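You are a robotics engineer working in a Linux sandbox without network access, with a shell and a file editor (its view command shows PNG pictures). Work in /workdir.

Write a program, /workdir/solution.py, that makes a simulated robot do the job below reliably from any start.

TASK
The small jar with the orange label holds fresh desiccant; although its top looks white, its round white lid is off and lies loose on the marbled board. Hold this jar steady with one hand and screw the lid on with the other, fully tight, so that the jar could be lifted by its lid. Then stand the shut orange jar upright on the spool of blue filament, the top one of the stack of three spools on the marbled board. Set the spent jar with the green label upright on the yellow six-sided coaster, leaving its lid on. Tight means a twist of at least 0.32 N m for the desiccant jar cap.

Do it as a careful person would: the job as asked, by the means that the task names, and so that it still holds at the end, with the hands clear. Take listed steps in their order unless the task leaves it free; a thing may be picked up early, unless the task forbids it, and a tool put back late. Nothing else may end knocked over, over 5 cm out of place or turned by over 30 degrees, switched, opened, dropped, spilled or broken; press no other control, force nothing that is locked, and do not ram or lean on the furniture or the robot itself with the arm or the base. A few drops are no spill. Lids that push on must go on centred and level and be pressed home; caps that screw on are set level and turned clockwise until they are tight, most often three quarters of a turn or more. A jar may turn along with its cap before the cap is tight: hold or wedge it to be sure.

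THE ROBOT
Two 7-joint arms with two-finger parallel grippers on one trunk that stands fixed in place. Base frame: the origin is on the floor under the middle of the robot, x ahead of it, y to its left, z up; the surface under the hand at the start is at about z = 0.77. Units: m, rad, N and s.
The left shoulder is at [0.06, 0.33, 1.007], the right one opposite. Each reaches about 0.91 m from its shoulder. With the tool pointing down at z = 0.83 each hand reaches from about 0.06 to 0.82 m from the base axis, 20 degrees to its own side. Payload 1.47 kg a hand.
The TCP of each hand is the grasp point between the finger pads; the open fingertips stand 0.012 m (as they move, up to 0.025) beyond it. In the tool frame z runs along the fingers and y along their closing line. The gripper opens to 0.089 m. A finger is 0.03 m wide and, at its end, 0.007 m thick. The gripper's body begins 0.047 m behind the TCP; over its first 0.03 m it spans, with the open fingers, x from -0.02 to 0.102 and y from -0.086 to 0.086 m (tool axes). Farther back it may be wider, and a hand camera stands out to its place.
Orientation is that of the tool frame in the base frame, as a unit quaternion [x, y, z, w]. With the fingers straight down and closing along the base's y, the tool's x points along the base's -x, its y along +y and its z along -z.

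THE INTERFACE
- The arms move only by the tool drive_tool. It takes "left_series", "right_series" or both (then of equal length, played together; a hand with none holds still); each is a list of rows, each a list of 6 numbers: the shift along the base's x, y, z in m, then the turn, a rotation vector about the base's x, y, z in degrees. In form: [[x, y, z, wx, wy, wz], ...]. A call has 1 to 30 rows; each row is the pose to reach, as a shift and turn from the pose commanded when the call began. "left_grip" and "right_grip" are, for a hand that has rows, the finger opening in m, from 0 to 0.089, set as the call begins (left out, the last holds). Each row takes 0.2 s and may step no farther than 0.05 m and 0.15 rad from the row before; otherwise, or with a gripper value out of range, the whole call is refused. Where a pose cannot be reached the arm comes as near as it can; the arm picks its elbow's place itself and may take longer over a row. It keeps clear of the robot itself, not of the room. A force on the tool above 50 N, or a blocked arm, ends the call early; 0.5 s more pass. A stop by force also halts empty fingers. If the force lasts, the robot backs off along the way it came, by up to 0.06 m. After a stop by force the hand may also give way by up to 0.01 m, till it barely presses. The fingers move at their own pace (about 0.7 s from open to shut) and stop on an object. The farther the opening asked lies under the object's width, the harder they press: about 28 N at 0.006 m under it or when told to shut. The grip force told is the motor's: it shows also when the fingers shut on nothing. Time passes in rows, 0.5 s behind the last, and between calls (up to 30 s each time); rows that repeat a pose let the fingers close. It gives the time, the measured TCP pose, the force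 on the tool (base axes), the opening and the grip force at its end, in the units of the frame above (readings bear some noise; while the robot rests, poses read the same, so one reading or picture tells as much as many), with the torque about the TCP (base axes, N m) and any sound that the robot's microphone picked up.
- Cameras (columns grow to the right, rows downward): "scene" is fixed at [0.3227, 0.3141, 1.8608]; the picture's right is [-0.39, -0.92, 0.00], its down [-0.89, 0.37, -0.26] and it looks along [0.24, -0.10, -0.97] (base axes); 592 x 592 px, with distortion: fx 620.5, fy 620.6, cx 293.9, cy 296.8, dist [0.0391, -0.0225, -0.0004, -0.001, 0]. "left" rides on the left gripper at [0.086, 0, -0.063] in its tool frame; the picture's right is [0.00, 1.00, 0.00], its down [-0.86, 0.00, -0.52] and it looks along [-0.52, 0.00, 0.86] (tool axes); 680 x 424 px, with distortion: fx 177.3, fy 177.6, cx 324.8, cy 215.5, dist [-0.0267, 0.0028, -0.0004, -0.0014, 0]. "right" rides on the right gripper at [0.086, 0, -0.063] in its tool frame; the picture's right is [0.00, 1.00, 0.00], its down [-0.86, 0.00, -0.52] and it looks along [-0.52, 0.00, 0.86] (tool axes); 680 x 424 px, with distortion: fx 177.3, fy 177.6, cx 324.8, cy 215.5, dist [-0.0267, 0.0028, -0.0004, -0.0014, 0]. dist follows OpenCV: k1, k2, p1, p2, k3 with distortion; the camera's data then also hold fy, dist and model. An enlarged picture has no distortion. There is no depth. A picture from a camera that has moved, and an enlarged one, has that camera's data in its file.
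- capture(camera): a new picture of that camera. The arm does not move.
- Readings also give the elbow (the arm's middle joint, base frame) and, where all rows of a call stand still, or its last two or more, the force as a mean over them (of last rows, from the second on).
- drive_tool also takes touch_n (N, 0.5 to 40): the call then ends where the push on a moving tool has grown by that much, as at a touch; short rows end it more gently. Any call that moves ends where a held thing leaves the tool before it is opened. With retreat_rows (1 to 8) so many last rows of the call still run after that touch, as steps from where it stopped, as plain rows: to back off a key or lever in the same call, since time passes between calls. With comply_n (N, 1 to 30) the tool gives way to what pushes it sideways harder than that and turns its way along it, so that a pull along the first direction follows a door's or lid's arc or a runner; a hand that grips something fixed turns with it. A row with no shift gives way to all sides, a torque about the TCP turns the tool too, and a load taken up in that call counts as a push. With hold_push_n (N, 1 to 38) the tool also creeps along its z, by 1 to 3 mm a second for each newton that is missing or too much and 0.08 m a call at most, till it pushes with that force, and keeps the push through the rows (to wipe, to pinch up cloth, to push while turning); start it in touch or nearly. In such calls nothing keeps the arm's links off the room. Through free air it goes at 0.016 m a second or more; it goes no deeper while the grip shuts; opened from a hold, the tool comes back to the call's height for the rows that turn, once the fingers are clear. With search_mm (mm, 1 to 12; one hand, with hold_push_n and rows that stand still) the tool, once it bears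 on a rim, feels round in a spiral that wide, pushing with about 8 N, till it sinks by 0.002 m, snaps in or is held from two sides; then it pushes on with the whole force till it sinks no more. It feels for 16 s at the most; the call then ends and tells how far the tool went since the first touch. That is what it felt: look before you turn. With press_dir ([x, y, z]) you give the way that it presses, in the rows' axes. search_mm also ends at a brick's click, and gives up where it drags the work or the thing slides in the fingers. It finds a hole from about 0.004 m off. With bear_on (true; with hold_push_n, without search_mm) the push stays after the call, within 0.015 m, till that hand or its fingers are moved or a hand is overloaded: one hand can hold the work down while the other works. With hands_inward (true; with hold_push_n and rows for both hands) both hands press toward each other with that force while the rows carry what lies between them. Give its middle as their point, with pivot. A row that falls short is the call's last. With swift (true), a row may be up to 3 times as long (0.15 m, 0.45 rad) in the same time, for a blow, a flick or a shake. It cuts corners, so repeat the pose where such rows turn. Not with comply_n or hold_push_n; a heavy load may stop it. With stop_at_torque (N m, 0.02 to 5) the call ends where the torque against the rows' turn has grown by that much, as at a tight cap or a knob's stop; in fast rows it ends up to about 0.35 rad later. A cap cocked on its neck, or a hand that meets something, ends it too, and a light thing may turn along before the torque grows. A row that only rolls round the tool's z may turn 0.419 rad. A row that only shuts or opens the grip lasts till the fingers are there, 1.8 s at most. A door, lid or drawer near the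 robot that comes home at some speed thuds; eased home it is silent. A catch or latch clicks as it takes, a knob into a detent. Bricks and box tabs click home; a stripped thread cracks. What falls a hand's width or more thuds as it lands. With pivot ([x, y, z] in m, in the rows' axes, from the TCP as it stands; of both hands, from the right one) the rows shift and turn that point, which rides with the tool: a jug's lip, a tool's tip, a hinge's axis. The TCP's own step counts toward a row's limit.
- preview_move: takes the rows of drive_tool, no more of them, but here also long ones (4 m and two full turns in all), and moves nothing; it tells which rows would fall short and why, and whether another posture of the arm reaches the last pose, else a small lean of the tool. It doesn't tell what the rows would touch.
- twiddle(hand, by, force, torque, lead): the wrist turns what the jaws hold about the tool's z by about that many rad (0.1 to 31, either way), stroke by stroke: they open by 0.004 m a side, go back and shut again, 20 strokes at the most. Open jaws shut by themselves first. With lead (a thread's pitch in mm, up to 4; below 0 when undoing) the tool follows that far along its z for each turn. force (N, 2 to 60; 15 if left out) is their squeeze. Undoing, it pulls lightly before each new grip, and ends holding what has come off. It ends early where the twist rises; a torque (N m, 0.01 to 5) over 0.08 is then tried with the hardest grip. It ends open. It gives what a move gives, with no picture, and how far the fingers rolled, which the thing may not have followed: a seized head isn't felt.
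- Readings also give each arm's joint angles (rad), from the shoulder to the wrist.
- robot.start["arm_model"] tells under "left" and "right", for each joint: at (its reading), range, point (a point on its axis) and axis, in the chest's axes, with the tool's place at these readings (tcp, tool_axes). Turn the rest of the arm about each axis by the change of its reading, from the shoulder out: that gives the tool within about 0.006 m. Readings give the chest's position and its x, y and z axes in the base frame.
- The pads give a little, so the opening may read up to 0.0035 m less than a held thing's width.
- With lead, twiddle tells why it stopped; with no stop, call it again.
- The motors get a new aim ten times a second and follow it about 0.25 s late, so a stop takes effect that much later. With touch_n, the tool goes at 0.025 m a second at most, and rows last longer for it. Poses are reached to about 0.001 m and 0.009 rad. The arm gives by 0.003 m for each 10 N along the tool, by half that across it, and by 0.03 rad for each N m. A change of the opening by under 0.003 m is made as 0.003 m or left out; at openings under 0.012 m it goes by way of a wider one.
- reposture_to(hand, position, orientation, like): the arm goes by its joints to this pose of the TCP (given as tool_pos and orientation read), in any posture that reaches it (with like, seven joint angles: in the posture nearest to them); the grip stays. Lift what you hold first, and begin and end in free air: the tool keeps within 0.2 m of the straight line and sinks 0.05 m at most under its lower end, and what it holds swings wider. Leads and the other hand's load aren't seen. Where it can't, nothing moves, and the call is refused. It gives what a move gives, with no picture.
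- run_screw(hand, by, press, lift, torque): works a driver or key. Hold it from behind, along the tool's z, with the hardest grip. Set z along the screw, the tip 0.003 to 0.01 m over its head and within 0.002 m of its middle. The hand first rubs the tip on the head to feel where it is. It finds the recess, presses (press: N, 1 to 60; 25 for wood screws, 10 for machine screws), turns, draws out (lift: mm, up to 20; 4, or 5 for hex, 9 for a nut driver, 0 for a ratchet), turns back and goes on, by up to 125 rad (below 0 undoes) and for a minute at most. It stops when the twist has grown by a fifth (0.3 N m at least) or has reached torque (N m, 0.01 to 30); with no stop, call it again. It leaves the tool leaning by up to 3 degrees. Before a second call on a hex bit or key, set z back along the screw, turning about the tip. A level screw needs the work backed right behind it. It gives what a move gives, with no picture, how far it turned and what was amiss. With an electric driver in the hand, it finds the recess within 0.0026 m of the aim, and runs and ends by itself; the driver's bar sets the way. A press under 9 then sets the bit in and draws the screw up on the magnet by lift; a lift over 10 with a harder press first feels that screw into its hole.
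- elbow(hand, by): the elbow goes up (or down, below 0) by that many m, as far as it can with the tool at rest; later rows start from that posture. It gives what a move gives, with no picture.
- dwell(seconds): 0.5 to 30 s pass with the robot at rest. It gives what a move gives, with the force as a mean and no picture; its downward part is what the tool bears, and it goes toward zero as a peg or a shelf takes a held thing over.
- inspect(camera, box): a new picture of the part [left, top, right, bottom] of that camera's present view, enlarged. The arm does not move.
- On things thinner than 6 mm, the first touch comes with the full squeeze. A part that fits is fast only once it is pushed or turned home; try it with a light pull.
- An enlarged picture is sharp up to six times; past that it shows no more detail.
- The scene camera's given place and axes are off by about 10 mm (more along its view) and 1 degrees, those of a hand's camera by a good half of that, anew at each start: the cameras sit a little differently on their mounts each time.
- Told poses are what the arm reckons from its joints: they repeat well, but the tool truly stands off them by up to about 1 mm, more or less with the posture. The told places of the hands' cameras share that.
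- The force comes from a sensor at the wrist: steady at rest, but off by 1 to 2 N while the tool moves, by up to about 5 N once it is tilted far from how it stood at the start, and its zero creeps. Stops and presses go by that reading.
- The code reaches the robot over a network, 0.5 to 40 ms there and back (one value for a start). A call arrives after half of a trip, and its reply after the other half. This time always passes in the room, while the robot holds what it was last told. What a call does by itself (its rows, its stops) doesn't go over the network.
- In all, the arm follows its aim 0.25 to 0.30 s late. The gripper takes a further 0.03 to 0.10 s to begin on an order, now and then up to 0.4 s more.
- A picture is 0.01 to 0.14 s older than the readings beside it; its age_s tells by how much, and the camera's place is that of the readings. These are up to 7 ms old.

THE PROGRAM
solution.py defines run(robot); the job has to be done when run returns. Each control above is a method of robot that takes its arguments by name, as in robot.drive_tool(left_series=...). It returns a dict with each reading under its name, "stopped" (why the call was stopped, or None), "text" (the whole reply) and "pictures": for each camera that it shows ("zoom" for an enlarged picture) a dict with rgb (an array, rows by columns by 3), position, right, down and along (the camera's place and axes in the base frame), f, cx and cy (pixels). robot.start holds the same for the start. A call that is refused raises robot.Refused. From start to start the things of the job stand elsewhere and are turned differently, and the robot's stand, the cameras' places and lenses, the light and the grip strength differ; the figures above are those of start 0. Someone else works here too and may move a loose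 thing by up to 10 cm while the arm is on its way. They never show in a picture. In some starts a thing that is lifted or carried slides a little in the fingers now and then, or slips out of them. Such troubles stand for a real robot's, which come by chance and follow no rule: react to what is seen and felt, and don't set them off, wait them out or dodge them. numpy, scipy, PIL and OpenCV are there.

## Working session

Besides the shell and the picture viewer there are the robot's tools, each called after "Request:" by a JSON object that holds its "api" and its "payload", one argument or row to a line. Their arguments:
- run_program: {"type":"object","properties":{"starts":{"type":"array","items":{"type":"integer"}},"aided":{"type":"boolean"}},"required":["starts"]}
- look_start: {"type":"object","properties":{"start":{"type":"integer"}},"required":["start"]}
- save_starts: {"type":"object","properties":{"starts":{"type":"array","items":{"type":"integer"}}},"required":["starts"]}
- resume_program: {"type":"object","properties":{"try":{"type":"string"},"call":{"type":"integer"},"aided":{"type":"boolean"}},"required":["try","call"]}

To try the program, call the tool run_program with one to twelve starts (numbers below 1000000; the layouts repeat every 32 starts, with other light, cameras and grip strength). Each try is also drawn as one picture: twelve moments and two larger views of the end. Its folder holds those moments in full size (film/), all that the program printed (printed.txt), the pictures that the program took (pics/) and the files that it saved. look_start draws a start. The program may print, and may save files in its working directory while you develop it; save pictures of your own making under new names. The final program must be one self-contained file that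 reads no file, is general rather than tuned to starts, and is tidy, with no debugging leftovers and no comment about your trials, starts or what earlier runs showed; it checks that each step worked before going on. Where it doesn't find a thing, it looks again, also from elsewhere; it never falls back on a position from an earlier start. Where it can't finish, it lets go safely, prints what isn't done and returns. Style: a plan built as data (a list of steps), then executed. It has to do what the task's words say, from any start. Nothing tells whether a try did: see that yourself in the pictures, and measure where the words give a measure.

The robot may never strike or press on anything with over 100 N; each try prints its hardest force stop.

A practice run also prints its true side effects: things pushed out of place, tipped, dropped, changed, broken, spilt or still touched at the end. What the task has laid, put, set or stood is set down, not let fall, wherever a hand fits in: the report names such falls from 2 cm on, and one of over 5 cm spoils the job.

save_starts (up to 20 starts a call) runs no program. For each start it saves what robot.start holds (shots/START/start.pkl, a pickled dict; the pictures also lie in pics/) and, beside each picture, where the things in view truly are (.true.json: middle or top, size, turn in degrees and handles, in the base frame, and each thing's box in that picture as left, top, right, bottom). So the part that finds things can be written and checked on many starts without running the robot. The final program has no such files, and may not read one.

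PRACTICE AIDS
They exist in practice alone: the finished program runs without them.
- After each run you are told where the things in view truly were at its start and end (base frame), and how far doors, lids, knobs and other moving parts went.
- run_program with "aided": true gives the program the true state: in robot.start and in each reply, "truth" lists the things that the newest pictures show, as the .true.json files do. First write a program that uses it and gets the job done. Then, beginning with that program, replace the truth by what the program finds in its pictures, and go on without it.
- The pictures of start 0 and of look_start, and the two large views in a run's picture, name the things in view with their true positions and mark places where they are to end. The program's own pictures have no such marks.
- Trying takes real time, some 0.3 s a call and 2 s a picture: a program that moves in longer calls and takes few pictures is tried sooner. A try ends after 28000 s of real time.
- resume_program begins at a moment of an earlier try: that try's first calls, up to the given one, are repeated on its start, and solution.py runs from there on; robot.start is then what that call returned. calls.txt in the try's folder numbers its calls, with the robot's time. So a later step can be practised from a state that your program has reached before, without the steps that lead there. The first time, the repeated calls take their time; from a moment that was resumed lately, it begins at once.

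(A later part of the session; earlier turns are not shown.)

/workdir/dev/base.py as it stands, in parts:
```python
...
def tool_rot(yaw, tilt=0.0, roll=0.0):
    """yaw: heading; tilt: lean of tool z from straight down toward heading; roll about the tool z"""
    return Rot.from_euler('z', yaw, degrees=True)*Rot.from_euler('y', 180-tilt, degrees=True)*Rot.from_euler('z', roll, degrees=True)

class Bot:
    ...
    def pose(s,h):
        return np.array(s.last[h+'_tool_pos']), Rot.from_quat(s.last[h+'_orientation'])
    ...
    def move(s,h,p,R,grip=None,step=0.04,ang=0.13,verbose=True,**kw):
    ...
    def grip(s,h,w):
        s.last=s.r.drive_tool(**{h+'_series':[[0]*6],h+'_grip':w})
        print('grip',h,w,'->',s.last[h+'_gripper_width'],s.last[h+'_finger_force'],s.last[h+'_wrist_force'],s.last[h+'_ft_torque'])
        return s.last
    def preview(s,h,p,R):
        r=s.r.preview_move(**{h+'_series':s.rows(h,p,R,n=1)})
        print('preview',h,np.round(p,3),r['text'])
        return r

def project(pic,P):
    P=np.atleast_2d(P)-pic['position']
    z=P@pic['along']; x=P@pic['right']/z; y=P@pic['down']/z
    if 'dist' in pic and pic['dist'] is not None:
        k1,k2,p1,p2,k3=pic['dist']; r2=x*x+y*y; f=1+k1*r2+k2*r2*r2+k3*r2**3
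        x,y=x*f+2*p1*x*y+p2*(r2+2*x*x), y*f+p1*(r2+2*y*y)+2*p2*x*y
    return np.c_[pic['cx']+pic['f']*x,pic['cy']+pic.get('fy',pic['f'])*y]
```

```bash
cd /workdir; cat > dev/e2.py <<'E'
def things(robot,cam='left'):
    r=robot.capture(camera=cam)
    t=r['truth']
    if isinstance(t,dict): t=t.get('things',t)
    out=[(x['name'],x['centre'],x.get('yaw'),x.get('tilt')) for x in t if 'desicc' in x['name']]
    print('TRUTH',out)
    return out
def run(robot):
    b=Bot(robot)
    b.move('left',[0.40,0.33,0.98],tool_rot(0))
    T=things(robot)
    J=np.array([t[1] for t in T if t[0]=='desiccant jar' and t[2]!=-90][0])
    b.move('left',[J[0],J[1],0.90],tool_rot(0))
    T=things(robot)
    J=np.array([t[1] for t in T if t[0]=='desiccant jar' and t[2]!=-90][0])
    b.move('left',[J[0],J[1],0.90],tool_rot(0))
    b.move('left',[J[0],J[1],0.825],tool_rot(0),step=0.02)
    b.grip('left',0.048)
    things(robot)
    W=np.array([0.36,0.33])
    b.move('left',[J[0],J[1],0.835],tool_rot(0),step=0.01)
    b.move('left',[W[0],W[1],0.835],tool_rot(0),step=0.02)
    r=b.move('left',[W[0],W[1],0.820],tool_rot(0),step=0.003,touch_n=3)
    print(r['text'])
    b.grip('left',0.085)
    things(robot)
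    b.move('left',[W[0],W[1],0.90],tool_rot(0),step=0.02)
    things(robot)
    L=np.array([0.39,0.2])
    b.move('left',[L[0],L[1],0.90],tool_rot(-90))
    things(robot)
    b.move('left',[L[0],L[1],0.815],tool_rot(-90),grip=0.072,step=0.02)
    r=b.move('left',[L[0],L[1],0.795],tool_rot(-90),step=0.002,touch_n=3)
    p,_=b.pose('left')
    b.move('left',p+[0,0,0.005],tool_rot(-90))
    b.grip('left',0.050)
    things(robot)
    b.move('left',p+[0,0,0.1],tool_rot(-90),step=0.02)
    b.move('left',[W[0],W[1]+0.08,0.95],tool_rot(-90))
    things(robot)
    Rh=tool_rot(90,78,180)
    q=Rh.as_quat()
    r=robot.reposture_to(hand='right',position=[W[0],W[1]-0.15,0.95],orientation=list(q),like=[0.78,0.632,0.0,2.076,2.232,1.069,-2.797])
    b.last=r; print(r['text'])
    b.move('right',[W[0],W[1]-0.08,0.83],Rh,step=0.02)
    b.move('right',[W[0],W[1]-0.08,0.8135],Rh,step=0.005,touch_n=4)
    things(robot,'right')
    b.move('right',[W[0],W[1]-0.008,0.8135],Rh,step=0.01,touch_n=4)
    b.grip('right',0.04)
    things(robot,'right')
    for yaw in (-90,-60,-45,-120,-135):
        for z in (0.87,0.858):
            print(yaw,end=' ')
            b.preview('left',[W[0],W[1],z],tool_rot(yaw))
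    b.move('left',[W[0],W[1],0.88],tool_rot(-90),step=0.02)
    things(robot,'right')
    things(robot,'scene')
    things(robot,'left')
E
cat dev/base.py dev/e2.py > solution.py
```

```text
(no output)
```

Request:
{"api": "run_program", "payload": {
  "starts": [4],
  "aided": true
}}

```text
start 4: the program ran to its end; ended at 36 s after 46 calls; force stops 0; side effects: marbled board is still touched; gel/cap is still touched; picture: runs/004_start4/film.png
truly, at the start (base frame, m): desiccant jar middle [0.361, 0.31, 0.815], turned -105.0 degrees; filament spool middle [0.815, 0.382, 0.951], turned -10.0 degrees; desiccant jar middle [0.5, 0.42, 0.815], turned -90.0 degrees; hexagon coaster middle [0.604, 0.364, 0.789], turned 79.0 degrees; desiccant jar cap middle [0.5, 0.42, 0.842], turned -90.0 degrees; first filament printer head middle [0.646, 0.07, 0.945], slid to 0.0 (shut 0.0, open 0.235); desiccant jar cap middle [0.39, 0.2, 0.792], turned -90.0 degrees
truly, at the end (base frame, m): desiccant jar middle [0.361, 0.33, 0.815], turned -105.0 degrees; filament spool middle [0.815, 0.382, 0.951], turned -10.0 degrees; desiccant jar middle [0.5, 0.42, 0.815], turned -90.0 degrees; hexagon coaster middle [0.604, 0.364, 0.789], turned 79.0 degrees; desiccant jar cap middle [0.359, 0.33, 0.862], turned -90.0 degrees; desiccant jar cap middle [0.5, 0.42, 0.842], turned -90.0 degrees; memory stick middle [0.523, 0.03, 0.812], turned 90.0 degrees; first filament printer wiring loom middle [0.678, 0.222, 0.857]; first filament printer first levelling wheel middle [0.62, 0.035, 0.853], turned to 0.0 degrees (shut -90.0, open 90.0); marbled board middle [0.665, 0.095, 0.778], turned -90.0 degrees; next key middle [0.18, 0.629, 0.791], slid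 to -0.0 (shut 0.0, open 0.003); first filament printer head middle [0.646, 0.07, 0.945], slid to 0.0 (shut 0.0, open 0.235); down key middle [0.153, 0.629, 0.791], slid to -0.0 (shut 0.0, open 0.003); first filament printer home button middle [0.494, -0.105, 0.821], slid to -0.0 (shut 0.0, open 0.003); back key middle [0.127, 0.629, 0.791], slid to -0.0 (shut 0.0, open 0.003); up key middle [0.153, 0.648, 0.791], slid to -0.0 (shut 0.0, open 0.003)
truly, parts that move: first filament printer head slides from 0 (shut) to 235 (open) mm: 0 at the start, 0 to 0 on the way, 0 at the end; first filament printer first levelling wheel turns from -90 (shut) to 90 (open) degrees: 0 at the start, 0 to 0 on the way, 0 at the end; next key slides from 0 (shut) to 3 (open) mm: -0 at the start, -0 to -0 on the way, -0 at the end; first filament printer extruder lever turns from 0 (shut) to 40 (open) degrees: 0 at the start, 0 to 0 on the way, 0 at the end; down key slides from 0 (shut) to 3 (open) mm: -0 at the start, -0 to -0 on the way, -0 at the end; first filament printer gantry slides from -12 (shut) to 200 (open) mm: -0.4 at the start, -0.4 to -0.4 on the way, -0.4 at the end; back key slides from 0 (shut) to 3 (open) mm: -0 at the start, -0 to -0 on the way, -0 at the end; up key slides from 0 (shut) to 3 (open) mm: -0 at the start, -0 to -0 on the way, -0 at the end
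021, -2.749]
move right [0.36   0.25   0.8135] err [-0.2  0.2  8.7] 0.46 stop stopped in row 4 (right hand): the force on the tool changed by as much as was asked; the commanded pose now lies on the row's line, as far along as the tool got F [0.0, -0.3, 0.0] w 0.0888 q [0.998, 0.644, -0.091, 2.016, 2.365, 1.023, -2.766]
TRUTH [('desiccant jar', [0.361, 0.33, 0.815], -105.0, 0), ('desiccant jar', [0.5, 0.42, 0.815], -90.0, 0), ('desiccant jar cap', [0.359, 0.41, 0.931], -90.0, 0), ('desiccant jar cap', [0.5, 0.42, 0.842], -90.0, 0)]
move right [0.36   0.322  0.8135] err [ -0.2 -66.9   8.8] 0.29 stop stopped in row 2 (right hand): the force on the tool changed by as much as was asked; the commanded pose now lies on the row's line, as far along as the tool got F [-0.5, -0.1, 1.0] w 0.0888 q [1.002, 0.653, -0.087, 1.998, 2.368, 1.012, -2.761]
grip right 0.04 -> 0.04 0.0 [0.0, -0.1, 0.2] [0.0, 0.01, -0.01]
TRUTH [('desiccant jar', [0.361, 0.33, 0.815], -105.0, 0), ('desiccant jar', [0.5, 0.42, 0.815], -90.0, 0), ('desiccant jar cap', [0.359, 0.41, 0.931], -90.0, 0), ('desiccant jar cap', [0.5, 0.42, 0.842], -90.0, 0)]
-90 preview left [0.36 0.33 0.87] every row is in reach
-90 preview left [0.36  0.33  0.858] every row is in reach
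-60 preview left [0.36 0.33 0.87] every row is in reach
-60 preview left [0.36  0.33  0.858] every row is in reach
-45 preview left [0.36 0.33 0.87] every row is in reach
-45 preview left [0.36  0.33  0.858] every row is in reach
-120 preview left [0.36 0.33 0.87] every row is in reach
-120 preview left [0.36  0.33  0.858] every row is in reach
-135 preview left [0.36 0.33 0.87] every row is in reach
-135 preview left [0.36  0.33  0.858] every row is in reach
move left [0.36 0.33 0.88] err [-1.   0.1 -0.4] 0.18 stop None F [-0.4, 0.2, 0.0] w 0.0576 q [-0.618, -0.571, 0.63, 2.74, 0.407, 0.923, 1.25]
TRUTH [('desiccant jar', [0.361, 0.33, 0.815], -105.0, 0), ('desiccant jar', [0.5, 0.42, 0.815], -90.0, 0), ('desiccant jar cap', [0.359, 0.33, 0.862], -90.0, 0), ('desiccant jar cap', [0.5, 0.42, 0.842], -90.0, 0)]
TRUTH [('desiccant jar', [0.361, 0.33, 0.815], -105.0, 0), ('desiccant jar', [0.5, 0.42, 0.815], -90.0, 0), ('desiccant jar cap', [0.359, 0.33, 0.862], -90.0, 0), ('desiccant jar cap', [0.5, 0.42, 0.842], -90.0, 0)]
TRUTH [('desiccant jar', [0.361, 0.33, 0.815], -105.0, 0), ('desiccant jar', [0.5, 0.42, 0.815], -90.0, 0), ('desiccant jar cap', [0.359, 0.33, 0.862], -90.0, 0), ('desiccant jar cap', [0.5, 0.42, 0.842], -90.0, 0)]
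```

```bash
cd /workdir; d=runs/004_start4; cat $d/printed.txt | cut -c1-330; ls $d/pics | grep png
```

```text
move left [0.4  0.33 0.98] err [-0.3  0.3 -0.3] 0.16 stop None F [-0.1, 0.2, 0.1] w 0.0888 q [-1.047, -0.737, 0.846, 2.403, 0.543, 1.321, 2.644]
TRUTH [('desiccant jar', [0.361, 0.31, 0.815], -105.0, 0), ('desiccant jar', [0.5, 0.42, 0.815], -90.0, 0), ('desiccant jar cap', [0.5, 0.42, 0.842], -90.0, 0), ('desiccant jar cap', [0.39, 0.2, 0.792], -90.0, 0)]
move left [0.361 0.31  0.9  ] err [-0.3  0.3 -0.5] 0.11 stop None F [0.3, -0.3, -0.2] w 0.0888 q [-0.913, -0.819, 0.915, 2.669, 0.686, 1.152, 2.635]
TRUTH [('desiccant jar', [0.41, 0.292, 0.815], -105.0, 0), ('desiccant jar', [0.5, 0.42, 0.815], -90.0, 0), ('desiccant jar cap', [0.39, 0.2, 0.792], -90.0, 0), ('desiccant jar cap', [0.5, 0.42, 0.842], -90.0, 0)]
move left [0.41  0.292 0.9  ] err [ 0.5 -0.8  0. ] 0.11 stop None F [-0.3, 0.0, -0.3] w 0.0888 q [-1.059, -0.675, 1.087, 2.513, 0.672, 1.094, 2.71]
move left [0.41  0.292 0.825] err [ 0.1 -0.4  0.7] 0.0 stop None F [0.3, -0.3, -0.3] w 0.0888 q [-1.203, -0.524, 1.354, 2.602, 0.738, 0.813, 2.702]
grip left 0.048 -> 0.056 27.5 [0.1, -0.4, 0.3] [0.07, 0.03, 0.0]
TRUTH [('desiccant jar', [0.41, 0.292, 0.815], -105.0, 0), ('desiccant jar', [0.5, 0.42, 0.815], -90.0, 0), ('desiccant jar cap', [0.39, 0.2, 0.792], -90.0, 0), ('desiccant jar cap', [0.5, 0.42, 0.842], -90.0, 0)]
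move left [0.41  0.292 0.835] err [-0.2  0.9 -0.2] 0.11 stop None F [0.2, 0.2, -1.0] w 0.056 q [-1.169, -0.546, 1.306, 2.597, 0.731, 0.848, 2.702]
move left [0.36  0.33  0.835] err [-0.2 -0.7  0.4] 0.49 stop None F [0.0, 0.0, -1.0] w 0.056 q [-1.0, -0.658, 1.075, 2.766, 0.768, 0.888, 2.56]
move left [0.36 0.33 0.82] err [ 1.  -0.3  5.7] 0.23 stop stopped in row 6 (left hand): the force on the tool changed by as much as was asked; the commanded pose now lies on the row's line, as far along as the tool got F [-0.3, 0.0, 0.4] w 0.056 q [-1.023, -0.623, 1.115, 2.772, 0.78, 0.841, 2.567]
t: 10.1
left_tool_pos: [0.361, 0.3297, 0.8257]
left_orientation: [0.0, 1.0, 0.0, 0.002]
left_wrist_force: [-0.3, 0.0, 0.4]
left_ft_torque: [-0.01, -0.04, 0.0]
left_gripper_width: 0.056
left_finger_force: 27.0
left_joint angles: [-1.023, -0.623, 1.115, 2.772, 0.78, 0.841, 2.567]
left_elbow: [0.0212, 0.176, 1.2581]
right_tool_pos: [0.3174, 0.0433, 1.2138]
right_orientation: [0.0, 1.0, 0.0, 0.0]
right_wrist_force: [0.0, 0.0, 0.1]
right_ft_torque: [-0.01, 0.0, 0.0]
right_gripper_width: 0.0888
right_finger_force: 0.1
right_joint angles: [0.817, 0.049, 0.159, 1.26, -0.009, 1.833, -2.168]
right_elbow: [0.0989, -0.276, 1.2971]
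left joints allow a turn about the tool's z of: [6.283, -0.698]
chest position: [0.0001, 0.0, 1.007]
chest axes: [[1.0, 0.0, 0.0], [0.0, 1.0, 0.0], [0.0, 0.0, 1.0]]
stopped in row 6 (left hand): the force on the tool changed by as much as was asked; the commanded pose now lies on the row's line, as far along as the tool got
grip left 0.085 -> 0.0852 0.1 [0.1, -0.3, -0.2] [0.05, 0.03, 0.0]
TRUTH [('desiccant jar', [0.361, 0.33, 0.815], -105.0, 0), ('desiccant jar', [0.5, 0.42, 0.815], -90.0, 0), ('desiccant jar cap', [0.39, 0.2, 0.792], -90.0, 0), ('desiccant jar cap', [0.5, 0.42, 0.842], -90.0, 0)]
move left [0.36 0.33 0.9 ] err [ 0.4 -0.1  0.2] 0.16 stop None F [0.2, 0.0, -0.3] w 0.0852 q [-0.946, -0.798, 0.89, 2.672, 0.656, 1.138, 2.594]
TRUTH [('desiccant jar', [0.361, 0.33, 0.815], -105.0, 0), ('desiccant jar', [0.5, 0.42, 0.815], -90.0, 0), ('desiccant jar cap', [0.39, 0.2, 0.792], -90.0, 0), ('desiccant jar cap', [0.5, 0.42, 0.842], -90.0, 0)]
move left [0.39 0.2  0.9 ] err [ 0.1 -0.9 -0.1] 0.44 stop None F [-0.2, -0.1, 0.1] w 0.0852 q [-0.59, -0.492, 0.929, 2.527, 0.464, 0.981, 1.574]
TRUTH [('desiccant jar', [0.361, 0.33, 0.815], -105.0, 0), ('desiccant jar', [0.5, 0.42, 0.815], -90.0, 0), ('desiccant jar cap', [0.39, 0.2, 0.792], -90.0, 0), ('desiccant jar cap', [0.5, 0.42, 0.842], -90.0, 0)]
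move left [0.39  0.2   0.815] err [ 0.2  1.2 -0.7] 0.34 stop None F [-0.7, 0.3, 0.0] w 0.072 q [-0.773, -0.236, 1.187, 2.641, 0.382, 0.625, 1.665]
move left [0.39  0.2   0.795] err [0.4 0.1 8.9] 0.14 stop stopped in row 8 (left hand): the force on the tool changed by as much as was asked; the commanded pose now lies on the row's line, as far along as the tool got F [-0.1, -0.5, 1.2] w 0.072 q [-0.831, -0.178, 1.246, 2.648, 0.319, 0.572, 1.709]
move left [0.3904 0.2001 0.8089] err [-0.4  0.2  0.3] 0.24 stop None F [-0.1, -0.1, 0.2] w 0.072 q [-0.796, -0.208, 1.213, 2.644, 0.356, 0.597, 1.681]
grip left 0.05 -> 0.0576 27.2 [-0.3, 0.0, 0.0] [0.01, -0.03, 0.0]
TRUTH [('desiccant jar', [0.361, 0.33, 0.815], -105.0, 0), ('desiccant jar', [0.5, 0.42, 0.815], -90.0, 0), ('desiccant jar cap', [0.39, 0.2, 0.792], -90.0, 0), ('desiccant jar cap', [0.5, 0.42, 0.842], -90.0, 0)]
move left [0.3904 0.2001 0.9039] err [0.1 0.  0.8] 0.2 stop None F [-0.2, -0.1, -0.1] w 0.0576 q [-0.588, -0.499, 0.916, 2.519, 0.469, 0.998, 1.567]
move left [0.36 0.41 0.95] err [-0.1  0.1 -1.2] 0.18 stop None F [-0.1, -0.1, 0.5] w 0.0576 q [-0.752, -0.597, 0.44, 2.583, 0.267, 1.124, 1.075]
TRUTH [('desiccant jar', [0.361, 0.33, 0.815], -105.0, 0), ('desiccant jar', [0.5, 0.42, 0.815], -90.0, 0), ('desiccant jar cap', [0.36, 0.41, 0.931], -90.0, 0), ('desiccant jar cap', [0.5, 0.42, 0.842], -90.0, 0)]
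t: 28.2
left_tool_pos: [0.3597, 0.4102, 0.9487]
left_orientation: [0.707, 0.708, 0.001, -0.001]
left_wrist_force: [0.1, -0.1, -0.2]
left_ft_torque: [0.02, 0.01, 0.0]
left_gripper_width: 0.0576
left_finger_force: 27.2
left_joint angles: [-0.752, -0.599, 0.44, 2.583, 0.267, 1.122, 1.075]
left_elbow: [-0.0161, 0.228, 1.276]
right_tool_pos: [0.3604, 0.1793, 0.9501]
right_orientation: [0.551, 0.549, 0.444, -0.445]
right_wrist_force: [-0.1, -1.1, -0.3]
right_ft_torque: [0.07, -0.01, -0.04]
right_gripper_width: 0.0888
right_finger_force: 0.0
right_joint angles: [0.908, 0.197, -0.086, 2.274, 2.155, 0.923, -2.567]
right_elbow: [0.13, -0.2469, 1.2839]
chest position: [0.0001, -0.0001, 1.007]
chest axes: [[1.0, 0.0, 0.0], [0.0, 1.0, 0.0], [0.0, 0.0, 1.0]]
move right [0.36 0.25 0.83] err [0.4 1.4 0.1] 0.29 stop None F [0.4, -0.2, 0.2] w 0.0888 q [0.997, 0.63, -0.091, 2.016, 2.358, 1.021, -2.749]
move right [0.36   0.25   0.8135] err [-0.2  0.2  8.7] 0.46 stop stopped in row 4 (right hand): the force on the tool changed by as much as was asked; the commanded pose now lies on the row's line, as far along as the tool got F [0.0, -0.3, 0.0] w 0.0888 q [0.998, 0.644, -0.091, 2.016, 2.365, 1.023, -2.766]
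TRUTH [('desiccant jar', [0.361, 0.33, 0.815], -105.0, 0), ('desiccant jar', [0.5, 0.42, 0.815], -90.0, 0), ('desiccant jar cap', [0.359, 0.41, 0.931], -90.0, 0), ('desiccant jar cap', [0.5, 0.42, 0.842], -90.0, 0)]
move right [0.36   0.322  0.8135] err [ -0.2 -66.9   8.8] 0.29 stop stopped in row 2 (right hand): the force on the tool changed by as much as was asked; the commanded pose now lies on the row's line, as far along as the tool got F [-0.5, -0.1, 1.0] w 0.0888 q [1.002, 0.653, -0.087, 1.998, 2.368, 1.012, -2.761]
grip right 0.04 -> 0.04 0.0 [0.0, -0.1, 0.2] [0.0, 0.01, -0.01]
TRUTH [('desiccant jar', [0.361, 0.33, 0.815], -105.0, 0), ('desiccant jar', [0.5, 0.42, 0.815], -90.0, 0), ('desiccant jar cap', [0.359, 0.41, 0.931], -90.0, 0), ('desiccant jar cap', [0.5, 0.42, 0.842], -90.0, 0)]
-90 preview left [0.36 0.33 0.87] every row is in reach
-90 preview left [0.36  0.33  0.858] every row is in reach
-60 preview left [0.36 0.33 0.87] every row is in reach
-60 preview left [0.36  0.33  0.858] every row is in reach
-45 preview left [0.36 0.33 0.87] every row is in reach
-45 preview left [0.36  0.33  0.858] every row is in reach
-120 preview left [0.36 0.33 0.87] every row is in reach
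-120 preview left [0.36  0.33  0.858] every row is in reach
-135 preview left [0.36 0.33 0.87] every row is in reach
-135 preview left [0.36  0.33  0.858] every row is in reach
move left [0.36 0.33 0.88] err [-1.   0.1 -0.4] 0.18 stop None F [-0.4, 0.2, 0.0] w 0.0576 q [-0.618, -0.571, 0.63, 2.74, 0.407, 0.923, 1.25]
TRUTH [('desiccant jar', [0.361, 0.33, 0.815], -105.0, 0), ('desiccant jar', [0.5, 0.42, 0.815], -90.0, 0), ('desiccant jar cap', [0.359, 0.33, 0.862], -90.0, 0), ('desiccant jar cap', [0.5, 0.42, 0.842], -90.0, 0)]
TRUTH [('desiccant jar', [0.361, 0.33, 0.815], -105.0, 0), ('desiccant jar', [0.5, 0.42, 0.815], -90.0, 0), ('desiccant jar cap', [0.359, 0.33, 0.862], -90.0, 0), ('desiccant jar cap', [0.5, 0.42, 0.842], -90.0, 0)]
TRUTH [('desiccant jar', [0.361, 0.33, 0.815], -105.0, 0), ('desiccant jar', [0.5, 0.42, 0.815], -90.0, 0), ('desiccant jar cap', [0.359, 0.33, 0.862], -90.0, 0), ('desiccant jar cap', [0.5, 0.42, 0.842], -90.0, 0)]
000_left.png
000_right.png
000_scene.png
002_left.png
004_left.png
009_left.png
015_left.png
017_left.png
019_left.png
025_left.png
029_left.png
034_right.png
037_right.png
050_right.png
051_scene.png
052_left.png
```

View /workdir/runs/004_start4/film.png

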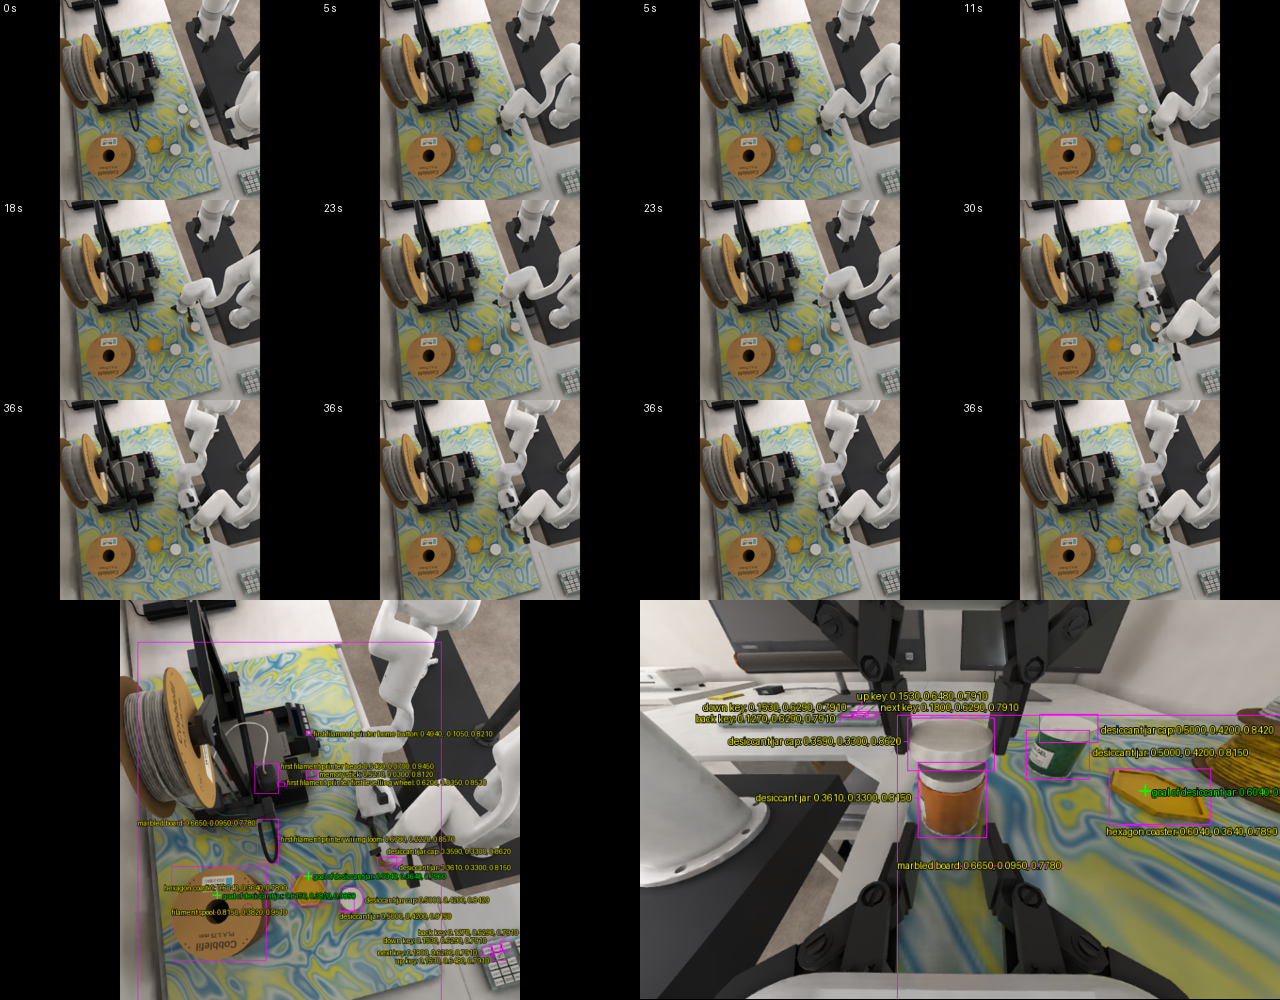

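```bash
cd /workdir; cat > dev/e3.py <<'E'
def run(robot):
    b=Bot(robot)
    W=np.array([0.38,0.12])
    b.move('left',[0.40,0.40,1.0],tool_rot(0))
    Rh=tool_rot(90,78,180)
    r=robot.reposture_to(hand='right',position=[W[0],W[1],0.95],orientation=list(Rh.as_quat()),like=[0.78,0.632,0.0,2.076,2.232,1.069,-2.797])
    b.last=r
    for th in (4,8,12,15,18,21,24,28,34):
        Rh=tool_rot(90,90-th,180)
        b.move('right',[W[0],W[1],0.86],Rh,step=0.02,grip=0.056,verbose=False)
        if th>10: b.move('right',[W[0],W[1],0.83],Rh,step=0.02,grip=0.056,verbose=False)
        b.move('right',[W[0],W[1],0.79],Rh,step=0.002,touch_n=3,verbose=False)
        p,_=b.pose('right')
        b.last=robot.drive_tool(right_series=[[0,0,-0.002,0,0,0]]*4)
        F=np.array(b.last['right_wrist_force']);T=np.array(b.last['right_ft_torque'])
        print(th,p,b.last['right_tool_pos'],F,T,b.last['right_joint angles'])
        if th==12:
            pic=robot.capture(camera='left')['pictures']['left']
            u=project(pic,p+[0,-0.1,0.02])[0]
            robot.inspect(camera='left',box=[int(u[0]-70),int(u[1]-50),int(u[0]+70),int(u[1]+50)])
            pic=robot.capture(camera='scene')['pictures']['scene']
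            u=project(pic,p+[0,-0.1,0.02])[0]
            robot.inspect(camera='scene',box=[int(u[0]-100),int(u[1]-100),int(u[0]+100),int(u[1]+100)])
        b.move('right',p+[0,0,0.02],Rh,step=0.02,verbose=False)
        print('   free',b.last['right_wrist_force'],b.last['right_ft_torque'])
E
cat dev/base.py dev/e3.py > solution.py
```

```text
(no output)
```

Request:
{"api": "run_program", "payload": {
  "starts": [0],
  "aided": true
}}

```text
start 0: the program crashed; ended at 25 s after 16 calls; force stops 0; side effects: marbled board is still touched; picture: runs/005_start0/film.png
truly, at the start (base frame, m): desiccant jar middle [0.407, 0.363, 0.815], turned -139.0 degrees; filament spool middle [0.815, 0.382, 0.951], turned -10.0 degrees; desiccant jar middle [0.5, 0.42, 0.815], turned -90.0 degrees; hexagon coaster middle [0.602, 0.44, 0.789], turned 85.0 degrees; first filament printer head middle [0.646, 0.07, 0.945], slid to 0.0 (shut 0.0, open 0.235); first filament printer feed tube middle [0.697, -0.025, 0.977]; memory stick middle [0.523, 0.03, 0.812], turned 90.0 degrees; first filament printer home button middle [0.494, -0.105, 0.821], slid to -0.0 (shut 0.0, open 0.003); first filament printer gantry middle [0.707, 0.029, 0.962], slid to -0.0004 (shut -0.012, open 0.2); first filament printer extruder lever middle [0.731, 0.065, 1.011], turned to 0.0 degrees (shut 0.0, open 40.0); first filament printer first levelling wheel middle [0.62, 0.035, 0.853], turned to 0.0 degrees (shut -90.0, open 90.0); first filament printer heat button middle [0.494, -0.131, 0.821], slid to -0.0 (shut 0.0, open 0.003); first filament printer feed button middle [0.494, -0.156, 0.821], slid to -0.0 (shut 0.0, open 0.003); desiccant jar cap middle [0.5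, 0.42, 0.842], turned -90.0 degrees; first filament printer middle [0.68, -0.012, 1.098], turned -90.0 degrees; first filament printer print button middle [0.494, -0.182, 0.821], slid to -0.0 (shut 0.0, open 0.003)
truly, at the end (base frame, m): desiccant jar middle [0.407, 0.363, 0.815], turned -139.0 degrees; filament spool middle [0.815, 0.382, 0.951], turned -10.0 degrees; desiccant jar middle [0.5, 0.42, 0.815], turned -90.0 degrees; hexagon coaster middle [0.602, 0.44, 0.789], turned 85.0 degrees; desiccant jar cap middle [0.39, 0.2, 0.792], turned -90.0 degrees; memory stick middle [0.523, 0.03, 0.812], turned 90.0 degrees; desiccant jar cap middle [0.5, 0.42, 0.842], turned -90.0 degrees; first filament printer home button middle [0.494, -0.105, 0.821], slid to -0.0 (shut 0.0, open 0.003); first filament printer first levelling wheel middle [0.62, 0.035, 0.853], turned to 0.0 degrees (shut -90.0, open 90.0); first filament printer heat button middle [0.494, -0.131, 0.821], slid to -0.0 (shut 0.0, open 0.003); marbled board middle [0.665, 0.095, 0.778], turned -90.0 degrees; first filament printer head middle [0.646, 0.07, 0.945], slid to 0.0 (shut 0.0, open 0.235); first filament printer feed button middle [0.494, -0.156, 0.821], slid to -0.0 (shut 0.0, open 0.003); first filament printer wiring loom middle [0.678, 0.222, 0.857]; first filament printer print button middle [0.494, -0.182, 0.821], slid to -0.0 (shut 0.0, open 0.003); first filament printer stop button middle [0.494, -0.207, 0.821], slid to -0.0 (shut 0.0, open 0.003)
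truly, parts that move: first filament printer head slides from 0 (shut) to 235 (open) mm: 0 at the start, 0 to 0 on the way, 0 at the end; first filament printer home button slides from 0 (shut) to 3 (open) mm: -0 at the start, -0 to -0 on the way, -0 at the end; first filament printer gantry slides from -12 (shut) to 200 (open) mm: -0.4 at the start, -0.4 to -0.4 on the way, -0.4 at the end; first filament printer extruder lever turns from 0 (shut) to 40 (open) degrees: 0 at the start, 0 to 0 on the way, 0 at the end; first filament printer first levelling wheel turns from -90 (shut) to 90 (open) degrees: 0 at the start, 0 to 0 on the way, 0 at the end; first filament printer heat button slides from 0 (shut) to 3 (open) mm: -0 at the start, -0 to -0 on the way, -0 at the end; first filament printer feed button slides from 0 (shut) to 3 (open) mm: -0 at the start, -0 to -0 on the way, -0 at the end; first filament printer print button slides from 0 (shut) to 3 (open) mm: -0 at the start, -0 to -0 on the way, -0 at the end
move left [0.4 0.4 1. ] err [ 0.  -0.6  0. ] 0.11 stop None F [-0.1, 0.0, 0.3] w 0.0888 q [-0.709, -0.489, 0.429, 2.363, 0.208, 1.234, 2.749]
4 [0.3798 0.1203 0.8346] [0.3798, 0.1205, 0.8341] [-0.9 -0.2  3.9] [-0.36  0.01 -0.07] [0.822, 0.543, -0.213, 2.323, 2.189, 1.41, -2.845]
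   free [0.0, 0.0, 0.0] [0.0, 0.0, 0.01]
8 [0.3802 0.1197 0.8289] [0.3803, 0.1198, 0.8282] [-0.6 -0.1  3.6] [-0.33  0.09 -0.03] [0.833, 0.518, -0.209, 2.323, 2.175, 1.326, -2.824]
   free [-0.2, 0.0, -0.2] [0.02, 0.0, -0.03]
12 [0.3798 0.1201 0.8221] [0.3801, 0.1205, 0.8216] [-0.6 -0.1  3.6] [-0.35  0.08 -0.05] [0.85, 0.494, -0.204, 2.316, 2.159, 1.225, -2.798]
Traceback (most recent call last):
  File "solution.py", line 63, in run
    robot.inspect(camera='left',box=[int(u[0]-70),int(u[1]-50),int(u[0]+70),int(u[1]+50)])
    ~~~~~~~~~~~~~^^^^^^^^^^^^^^^^^^^^^^^^^^^^^^^^^^^^^^^^^^^^^^^^^^^^^^^^^^^^^^^^^^^^^^^^^
Refused: -31 is not a number from 0 to 680
```

```bash
cd /workdir; cat >> dev/base.py <<'E'

def zoom_at(robot,cam,P,rad):
    pic=robot.capture(camera=cam)['pictures'][cam]
    u=project(pic,P)[0]; H,Wd=pic['rgb'].shape[:2]
    box=[int(np.clip(u[0]-rad,0,Wd)),int(np.clip(u[1]-rad*H/Wd,0,H)),int(np.clip(u[0]+rad,0,Wd)),int(np.clip(u[1]+rad*H/Wd,0,H))]
    return robot.inspect(camera=cam,box=box)
def things(robot,cam='left'):
    r=robot.capture(camera=cam)
    t=r['truth']
    if isinstance(t,dict): t=t.get('things',t)
    out=[(x['name'],x['centre'],x.get('yaw'),x.get('tilt')) for x in t if 'desicc' in x['name']]
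    print('TRUTH',out)
    return out
E
cat > dev/e4.py <<'E'
def run(robot):
    b=Bot(robot)
    b.move('left',[0.40,0.33,0.98],tool_rot(0))
    for k in range(2):
        T=things(robot)
        J=np.array([t[1] for t in T if t[0]=='desiccant jar' and t[2]!=-90][0])
        b.move('left',[J[0],J[1],0.90],tool_rot(0))
    b.move('left',[J[0],J[1],0.825],tool_rot(0),step=0.02)
    b.grip('left',0.048)
    W=np.array([0.36,0.30])
    b.move('left',[J[0],J[1],0.835],tool_rot(0),step=0.01)
    b.move('left',[W[0],W[1],0.835],tool_rot(0),step=0.02)
    r=b.move('left',[W[0],W[1],0.820],tool_rot(0),step=0.003,touch_n=3)
    b.grip('left',0.085)
    b.move('left',[W[0],W[1],0.90],tool_rot(0),step=0.02)
    L=np.array([0.39,0.2,0.792])
    # lean toward -y for the pick so that the camera stays clear of the jar
    Rl=tool_rot(-20,25)
    off=np.array([0.005,0,0.015])   # lid centre in the tool frame
    def tcp(c,R): return np.array(c)-R.apply(off)
    b.move('left',tcp(L+[0,0,0.09],Rl),Rl)
    b.move('left',tcp(L+[0,0,0.012],Rl),Rl,grip=0.064,step=0.02)
    r=b.move('left',tcp(L+[0,0,-0.01],Rl),Rl,step=0.002,touch_n=3)
    p,_=b.pose('left'); print('touch',p-tcp(L,Rl))
    b.move('left',p+[0,0,0.002],Rl)
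    b.grip('left',0.050)
    p,R=b.pose('left'); off=R.inv().apply(L-p); print('off',off)
    b.move('left',p+[0,0,0.09],Rl,step=0.02)
    Rl=tool_rot(-90,25)
    b.move('left',tcp([W[0],W[1]+0.05,0.90],Rl),Rl)
    things(robot)
    Rh=tool_rot(90,70,180)
    b.last=robot.reposture_to(hand='right',position=[W[0],W[1]-0.15,0.93],orientation=list(Rh.as_quat()),like=[0.78,0.632,0.0,2.076,2.232,1.069,-2.797])
    b.move('right',[W[0],W[1]-0.08,0.82],Rh,step=0.02,grip=0.06)
    b.move('right',[W[0],W[1]-0.08,0.80],Rh,step=0.002,touch_n=3)
    p,_=b.pose('right')
    zh=p[2]+0.003
    b.move('right',[W[0],W[1]-0.08,zh],Rh,step=0.02,grip=0.08)
    b.move('right',[W[0],W[1]-0.006,zh],Rh,step=0.01,touch_n=4)
    b.grip('right',0.04)
    things(robot,'right')
    things(robot,'scene')
    things(robot,'left')
    for tilt in (0,10,18,25):
      for yaw in (-90,-60,-45,-30,-120,-135,-150):
        R=tool_rot(yaw,tilt)
        print(tilt,yaw,end=' ')
        b.preview('left',tcp([W[0],W[1],0.842],R),R)
    b.move('left',tcp([W[0],W[1],0.865],Rl),Rl,step=0.02)
    things(robot,'right')
    zoom_at(robot,'right',[W[0],W[1],0.84],120)
    zoom_at(robot,'left',[W[0],W[1],0.84],120)
    zoom_at(robot,'scene',[W[0],W[1],0.84],100)
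E
cat dev/base.py dev/e4.py > solution.py
```

```text
(no output)
```

Request:
{"api": "run_program", "payload": {
  "starts": [4],
  "aided": true
}}

```text
start 4: the program ran to its end; ended at 38 s after 65 calls; force stops 0; side effects: gel is still touched; gel/cap is still touched; picture: runs/006_start4/film.png
truly, at the start (base frame, m): desiccant jar middle [0.361, 0.31, 0.815], turned -105.0 degrees; filament spool middle [0.815, 0.382, 0.951], turned -10.0 degrees; desiccant jar middle [0.5, 0.42, 0.815], turned -90.0 degrees; hexagon coaster middle [0.604, 0.364, 0.789], turned 79.0 degrees; desiccant jar cap middle [0.5, 0.42, 0.842], turned -90.0 degrees; first filament printer head middle [0.646, 0.07, 0.945], slid to 0.0 (shut 0.0, open 0.235); desiccant jar cap middle [0.39, 0.2, 0.792], turned -90.0 degrees
truly, at the end (base frame, m): desiccant jar middle [0.36, 0.3, 0.815], turned -106.0 degrees; filament spool middle [0.815, 0.382, 0.951], turned -10.0 degrees; desiccant jar middle [0.5, 0.42, 0.815], turned -90.0 degrees; hexagon coaster middle [0.604, 0.364, 0.789], turned 79.0 degrees; desiccant jar cap middle [0.359, 0.3, 0.865], turned -160.0 degrees; desiccant jar cap middle [0.5, 0.42, 0.842], turned -90.0 degrees; memory stick middle [0.523, 0.03, 0.812], turned 90.0 degrees; first filament printer wiring loom middle [0.678, 0.222, 0.857]; marbled board middle [0.665, 0.095, 0.778], turned -90.0 degrees; first filament printer first levelling wheel middle [0.62, 0.035, 0.853], turned to 0.0 degrees (shut -90.0, open 90.0); first filament printer head middle [0.646, 0.07, 0.945], slid to 0.0 (shut 0.0, open 0.235); next key middle [0.18, 0.629, 0.791], slid to -0.0 (shut 0.0, open 0.003); down key middle [0.153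, 0.629, 0.791], slid to -0.0 (shut 0.0, open 0.003); back key middle [0.127, 0.629, 0.791], slid to -0.0 (shut 0.0, open 0.003); up key middle [0.153, 0.648, 0.791], slid to -0.0 (shut 0.0, open 0.003); save key middle [0.18, 0.667, 0.791], slid to -0.0 (shut 0.0, open 0.003)
truly, parts that move: first filament printer head slides from 0 (shut) to 235 (open) mm: 0 at the start, 0 to 0 on the way, 0 at the end; first filament printer first levelling wheel turns from -90 (shut) to 90 (open) degrees: 0 at the start, 0 to 0 on the way, 0 at the end; next key slides from 0 (shut) to 3 (open) mm: -0 at the start, -0 to -0 on the way, -0 at the end; first filament printer extruder lever turns from 0 (shut) to 40 (open) degrees: 0 at the start, 0 to 0 on the way, 0 at the end; down key slides from 0 (shut) to 3 (open) mm: -0 at the start, -0 to -0 on the way, -0 at the end; first filament printer gantry slides from -12 (shut) to 200 (open) mm: -0.4 at the start, -0.4 to -0.4 on the way, -0.4 at the end; back key slides from 0 (shut) to 3 (open) mm: -0 at the start, -0 to -0 on the way, -0 at the end; up key slides from 0 (shut) to 3 (open) mm: -0 at the start, -0 to -0 on the way, -0 at the end
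, 0.815], -106.0, 0), ('desiccant jar', [0.5, 0.42, 0.815], -90.0, 0), ('desiccant jar cap', [0.36, 0.35, 0.899], -160.0, 0), ('desiccant jar cap', [0.5, 0.42, 0.842], -90.0, 0)]
TRUTH [('desiccant jar', [0.36, 0.3, 0.815], -106.0, 0), ('desiccant jar', [0.5, 0.42, 0.815], -90.0, 0), ('desiccant jar cap', [0.36, 0.35, 0.899], -160.0, 0), ('desiccant jar cap', [0.5, 0.42, 0.842], -90.0, 0)]
0 -90 preview left [0.36  0.293 0.862] every row is in reach
0 -60 preview left [0.364 0.294 0.862] every row is in reach
0 -45 preview left [0.365 0.295 0.862] every row is in reach
0 -30 preview left [0.366 0.296 0.862] every row is in reach
0 -120 preview left [0.356 0.294 0.862] every row is in reach
0 -135 preview left [0.355 0.295 0.862] every row is in reach
0 -150 preview left [0.354 0.296 0.862] every row is in reach
10 -90 preview left [0.36  0.297 0.863] every row is in reach
10 -60 preview left [0.362 0.297 0.863] every row is in reach
10 -45 preview left [0.362 0.298 0.863] every row is in reach
10 -30 preview left [0.363 0.298 0.863] every row is in reach
10 -120 preview left [0.358 0.297 0.863] every row is in reach
10 -135 preview left [0.358 0.298 0.863] every row is in reach
10 -150 preview left [0.357 0.298 0.863] every row is in reach
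18 -90 preview left [0.36  0.299 0.863] every row is in reach
18 -60 preview left [0.36  0.3   0.863] every row is in reach
18 -45 preview left [0.36  0.3   0.863] every row is in reach
18 -30 preview left [0.36  0.3   0.863] every row is in reach
18 -120 preview left [0.36  0.3   0.863] every row is in reach
18 -135 preview left [0.36  0.3   0.863] every row is in reach
18 -150 preview left [0.36  0.3   0.863] every row is in reach
25 -90 preview left [0.36  0.302 0.863] every row is in reach
25 -60 preview left [0.359 0.302 0.863] every row is in reach
25 -45 preview left [0.359 0.302 0.863] every row is in reach
25 -30 preview left [0.358 0.301 0.863] every row is in reach
25 -120 preview left [0.361 0.302 0.863] every row is in reach
25 -135 preview left [0.362 0.301 0.863] every row is in reach
25 -150 preview left [0.362 0.301 0.863] every row is in reach
move left [0.36   0.3021 0.8863] err [-0.4 -0.5  0.3] 0.15 stop None F [-0.3, 0.0, -0.3] w 0.058 q [-0.309, -0.419, 0.126, 2.71, 0.571, 1.016, 1.028]
TRUTH [('desiccant jar', [0.36, 0.3, 0.815], -106.0, 0), ('desiccant jar', [0.5, 0.42, 0.815], -90.0, 0), ('desiccant jar cap', [0.359, 0.299, 0.865], -160.0, 0), ('desiccant jar cap', [0.5, 0.42, 0.842], -90.0, 0)]
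```

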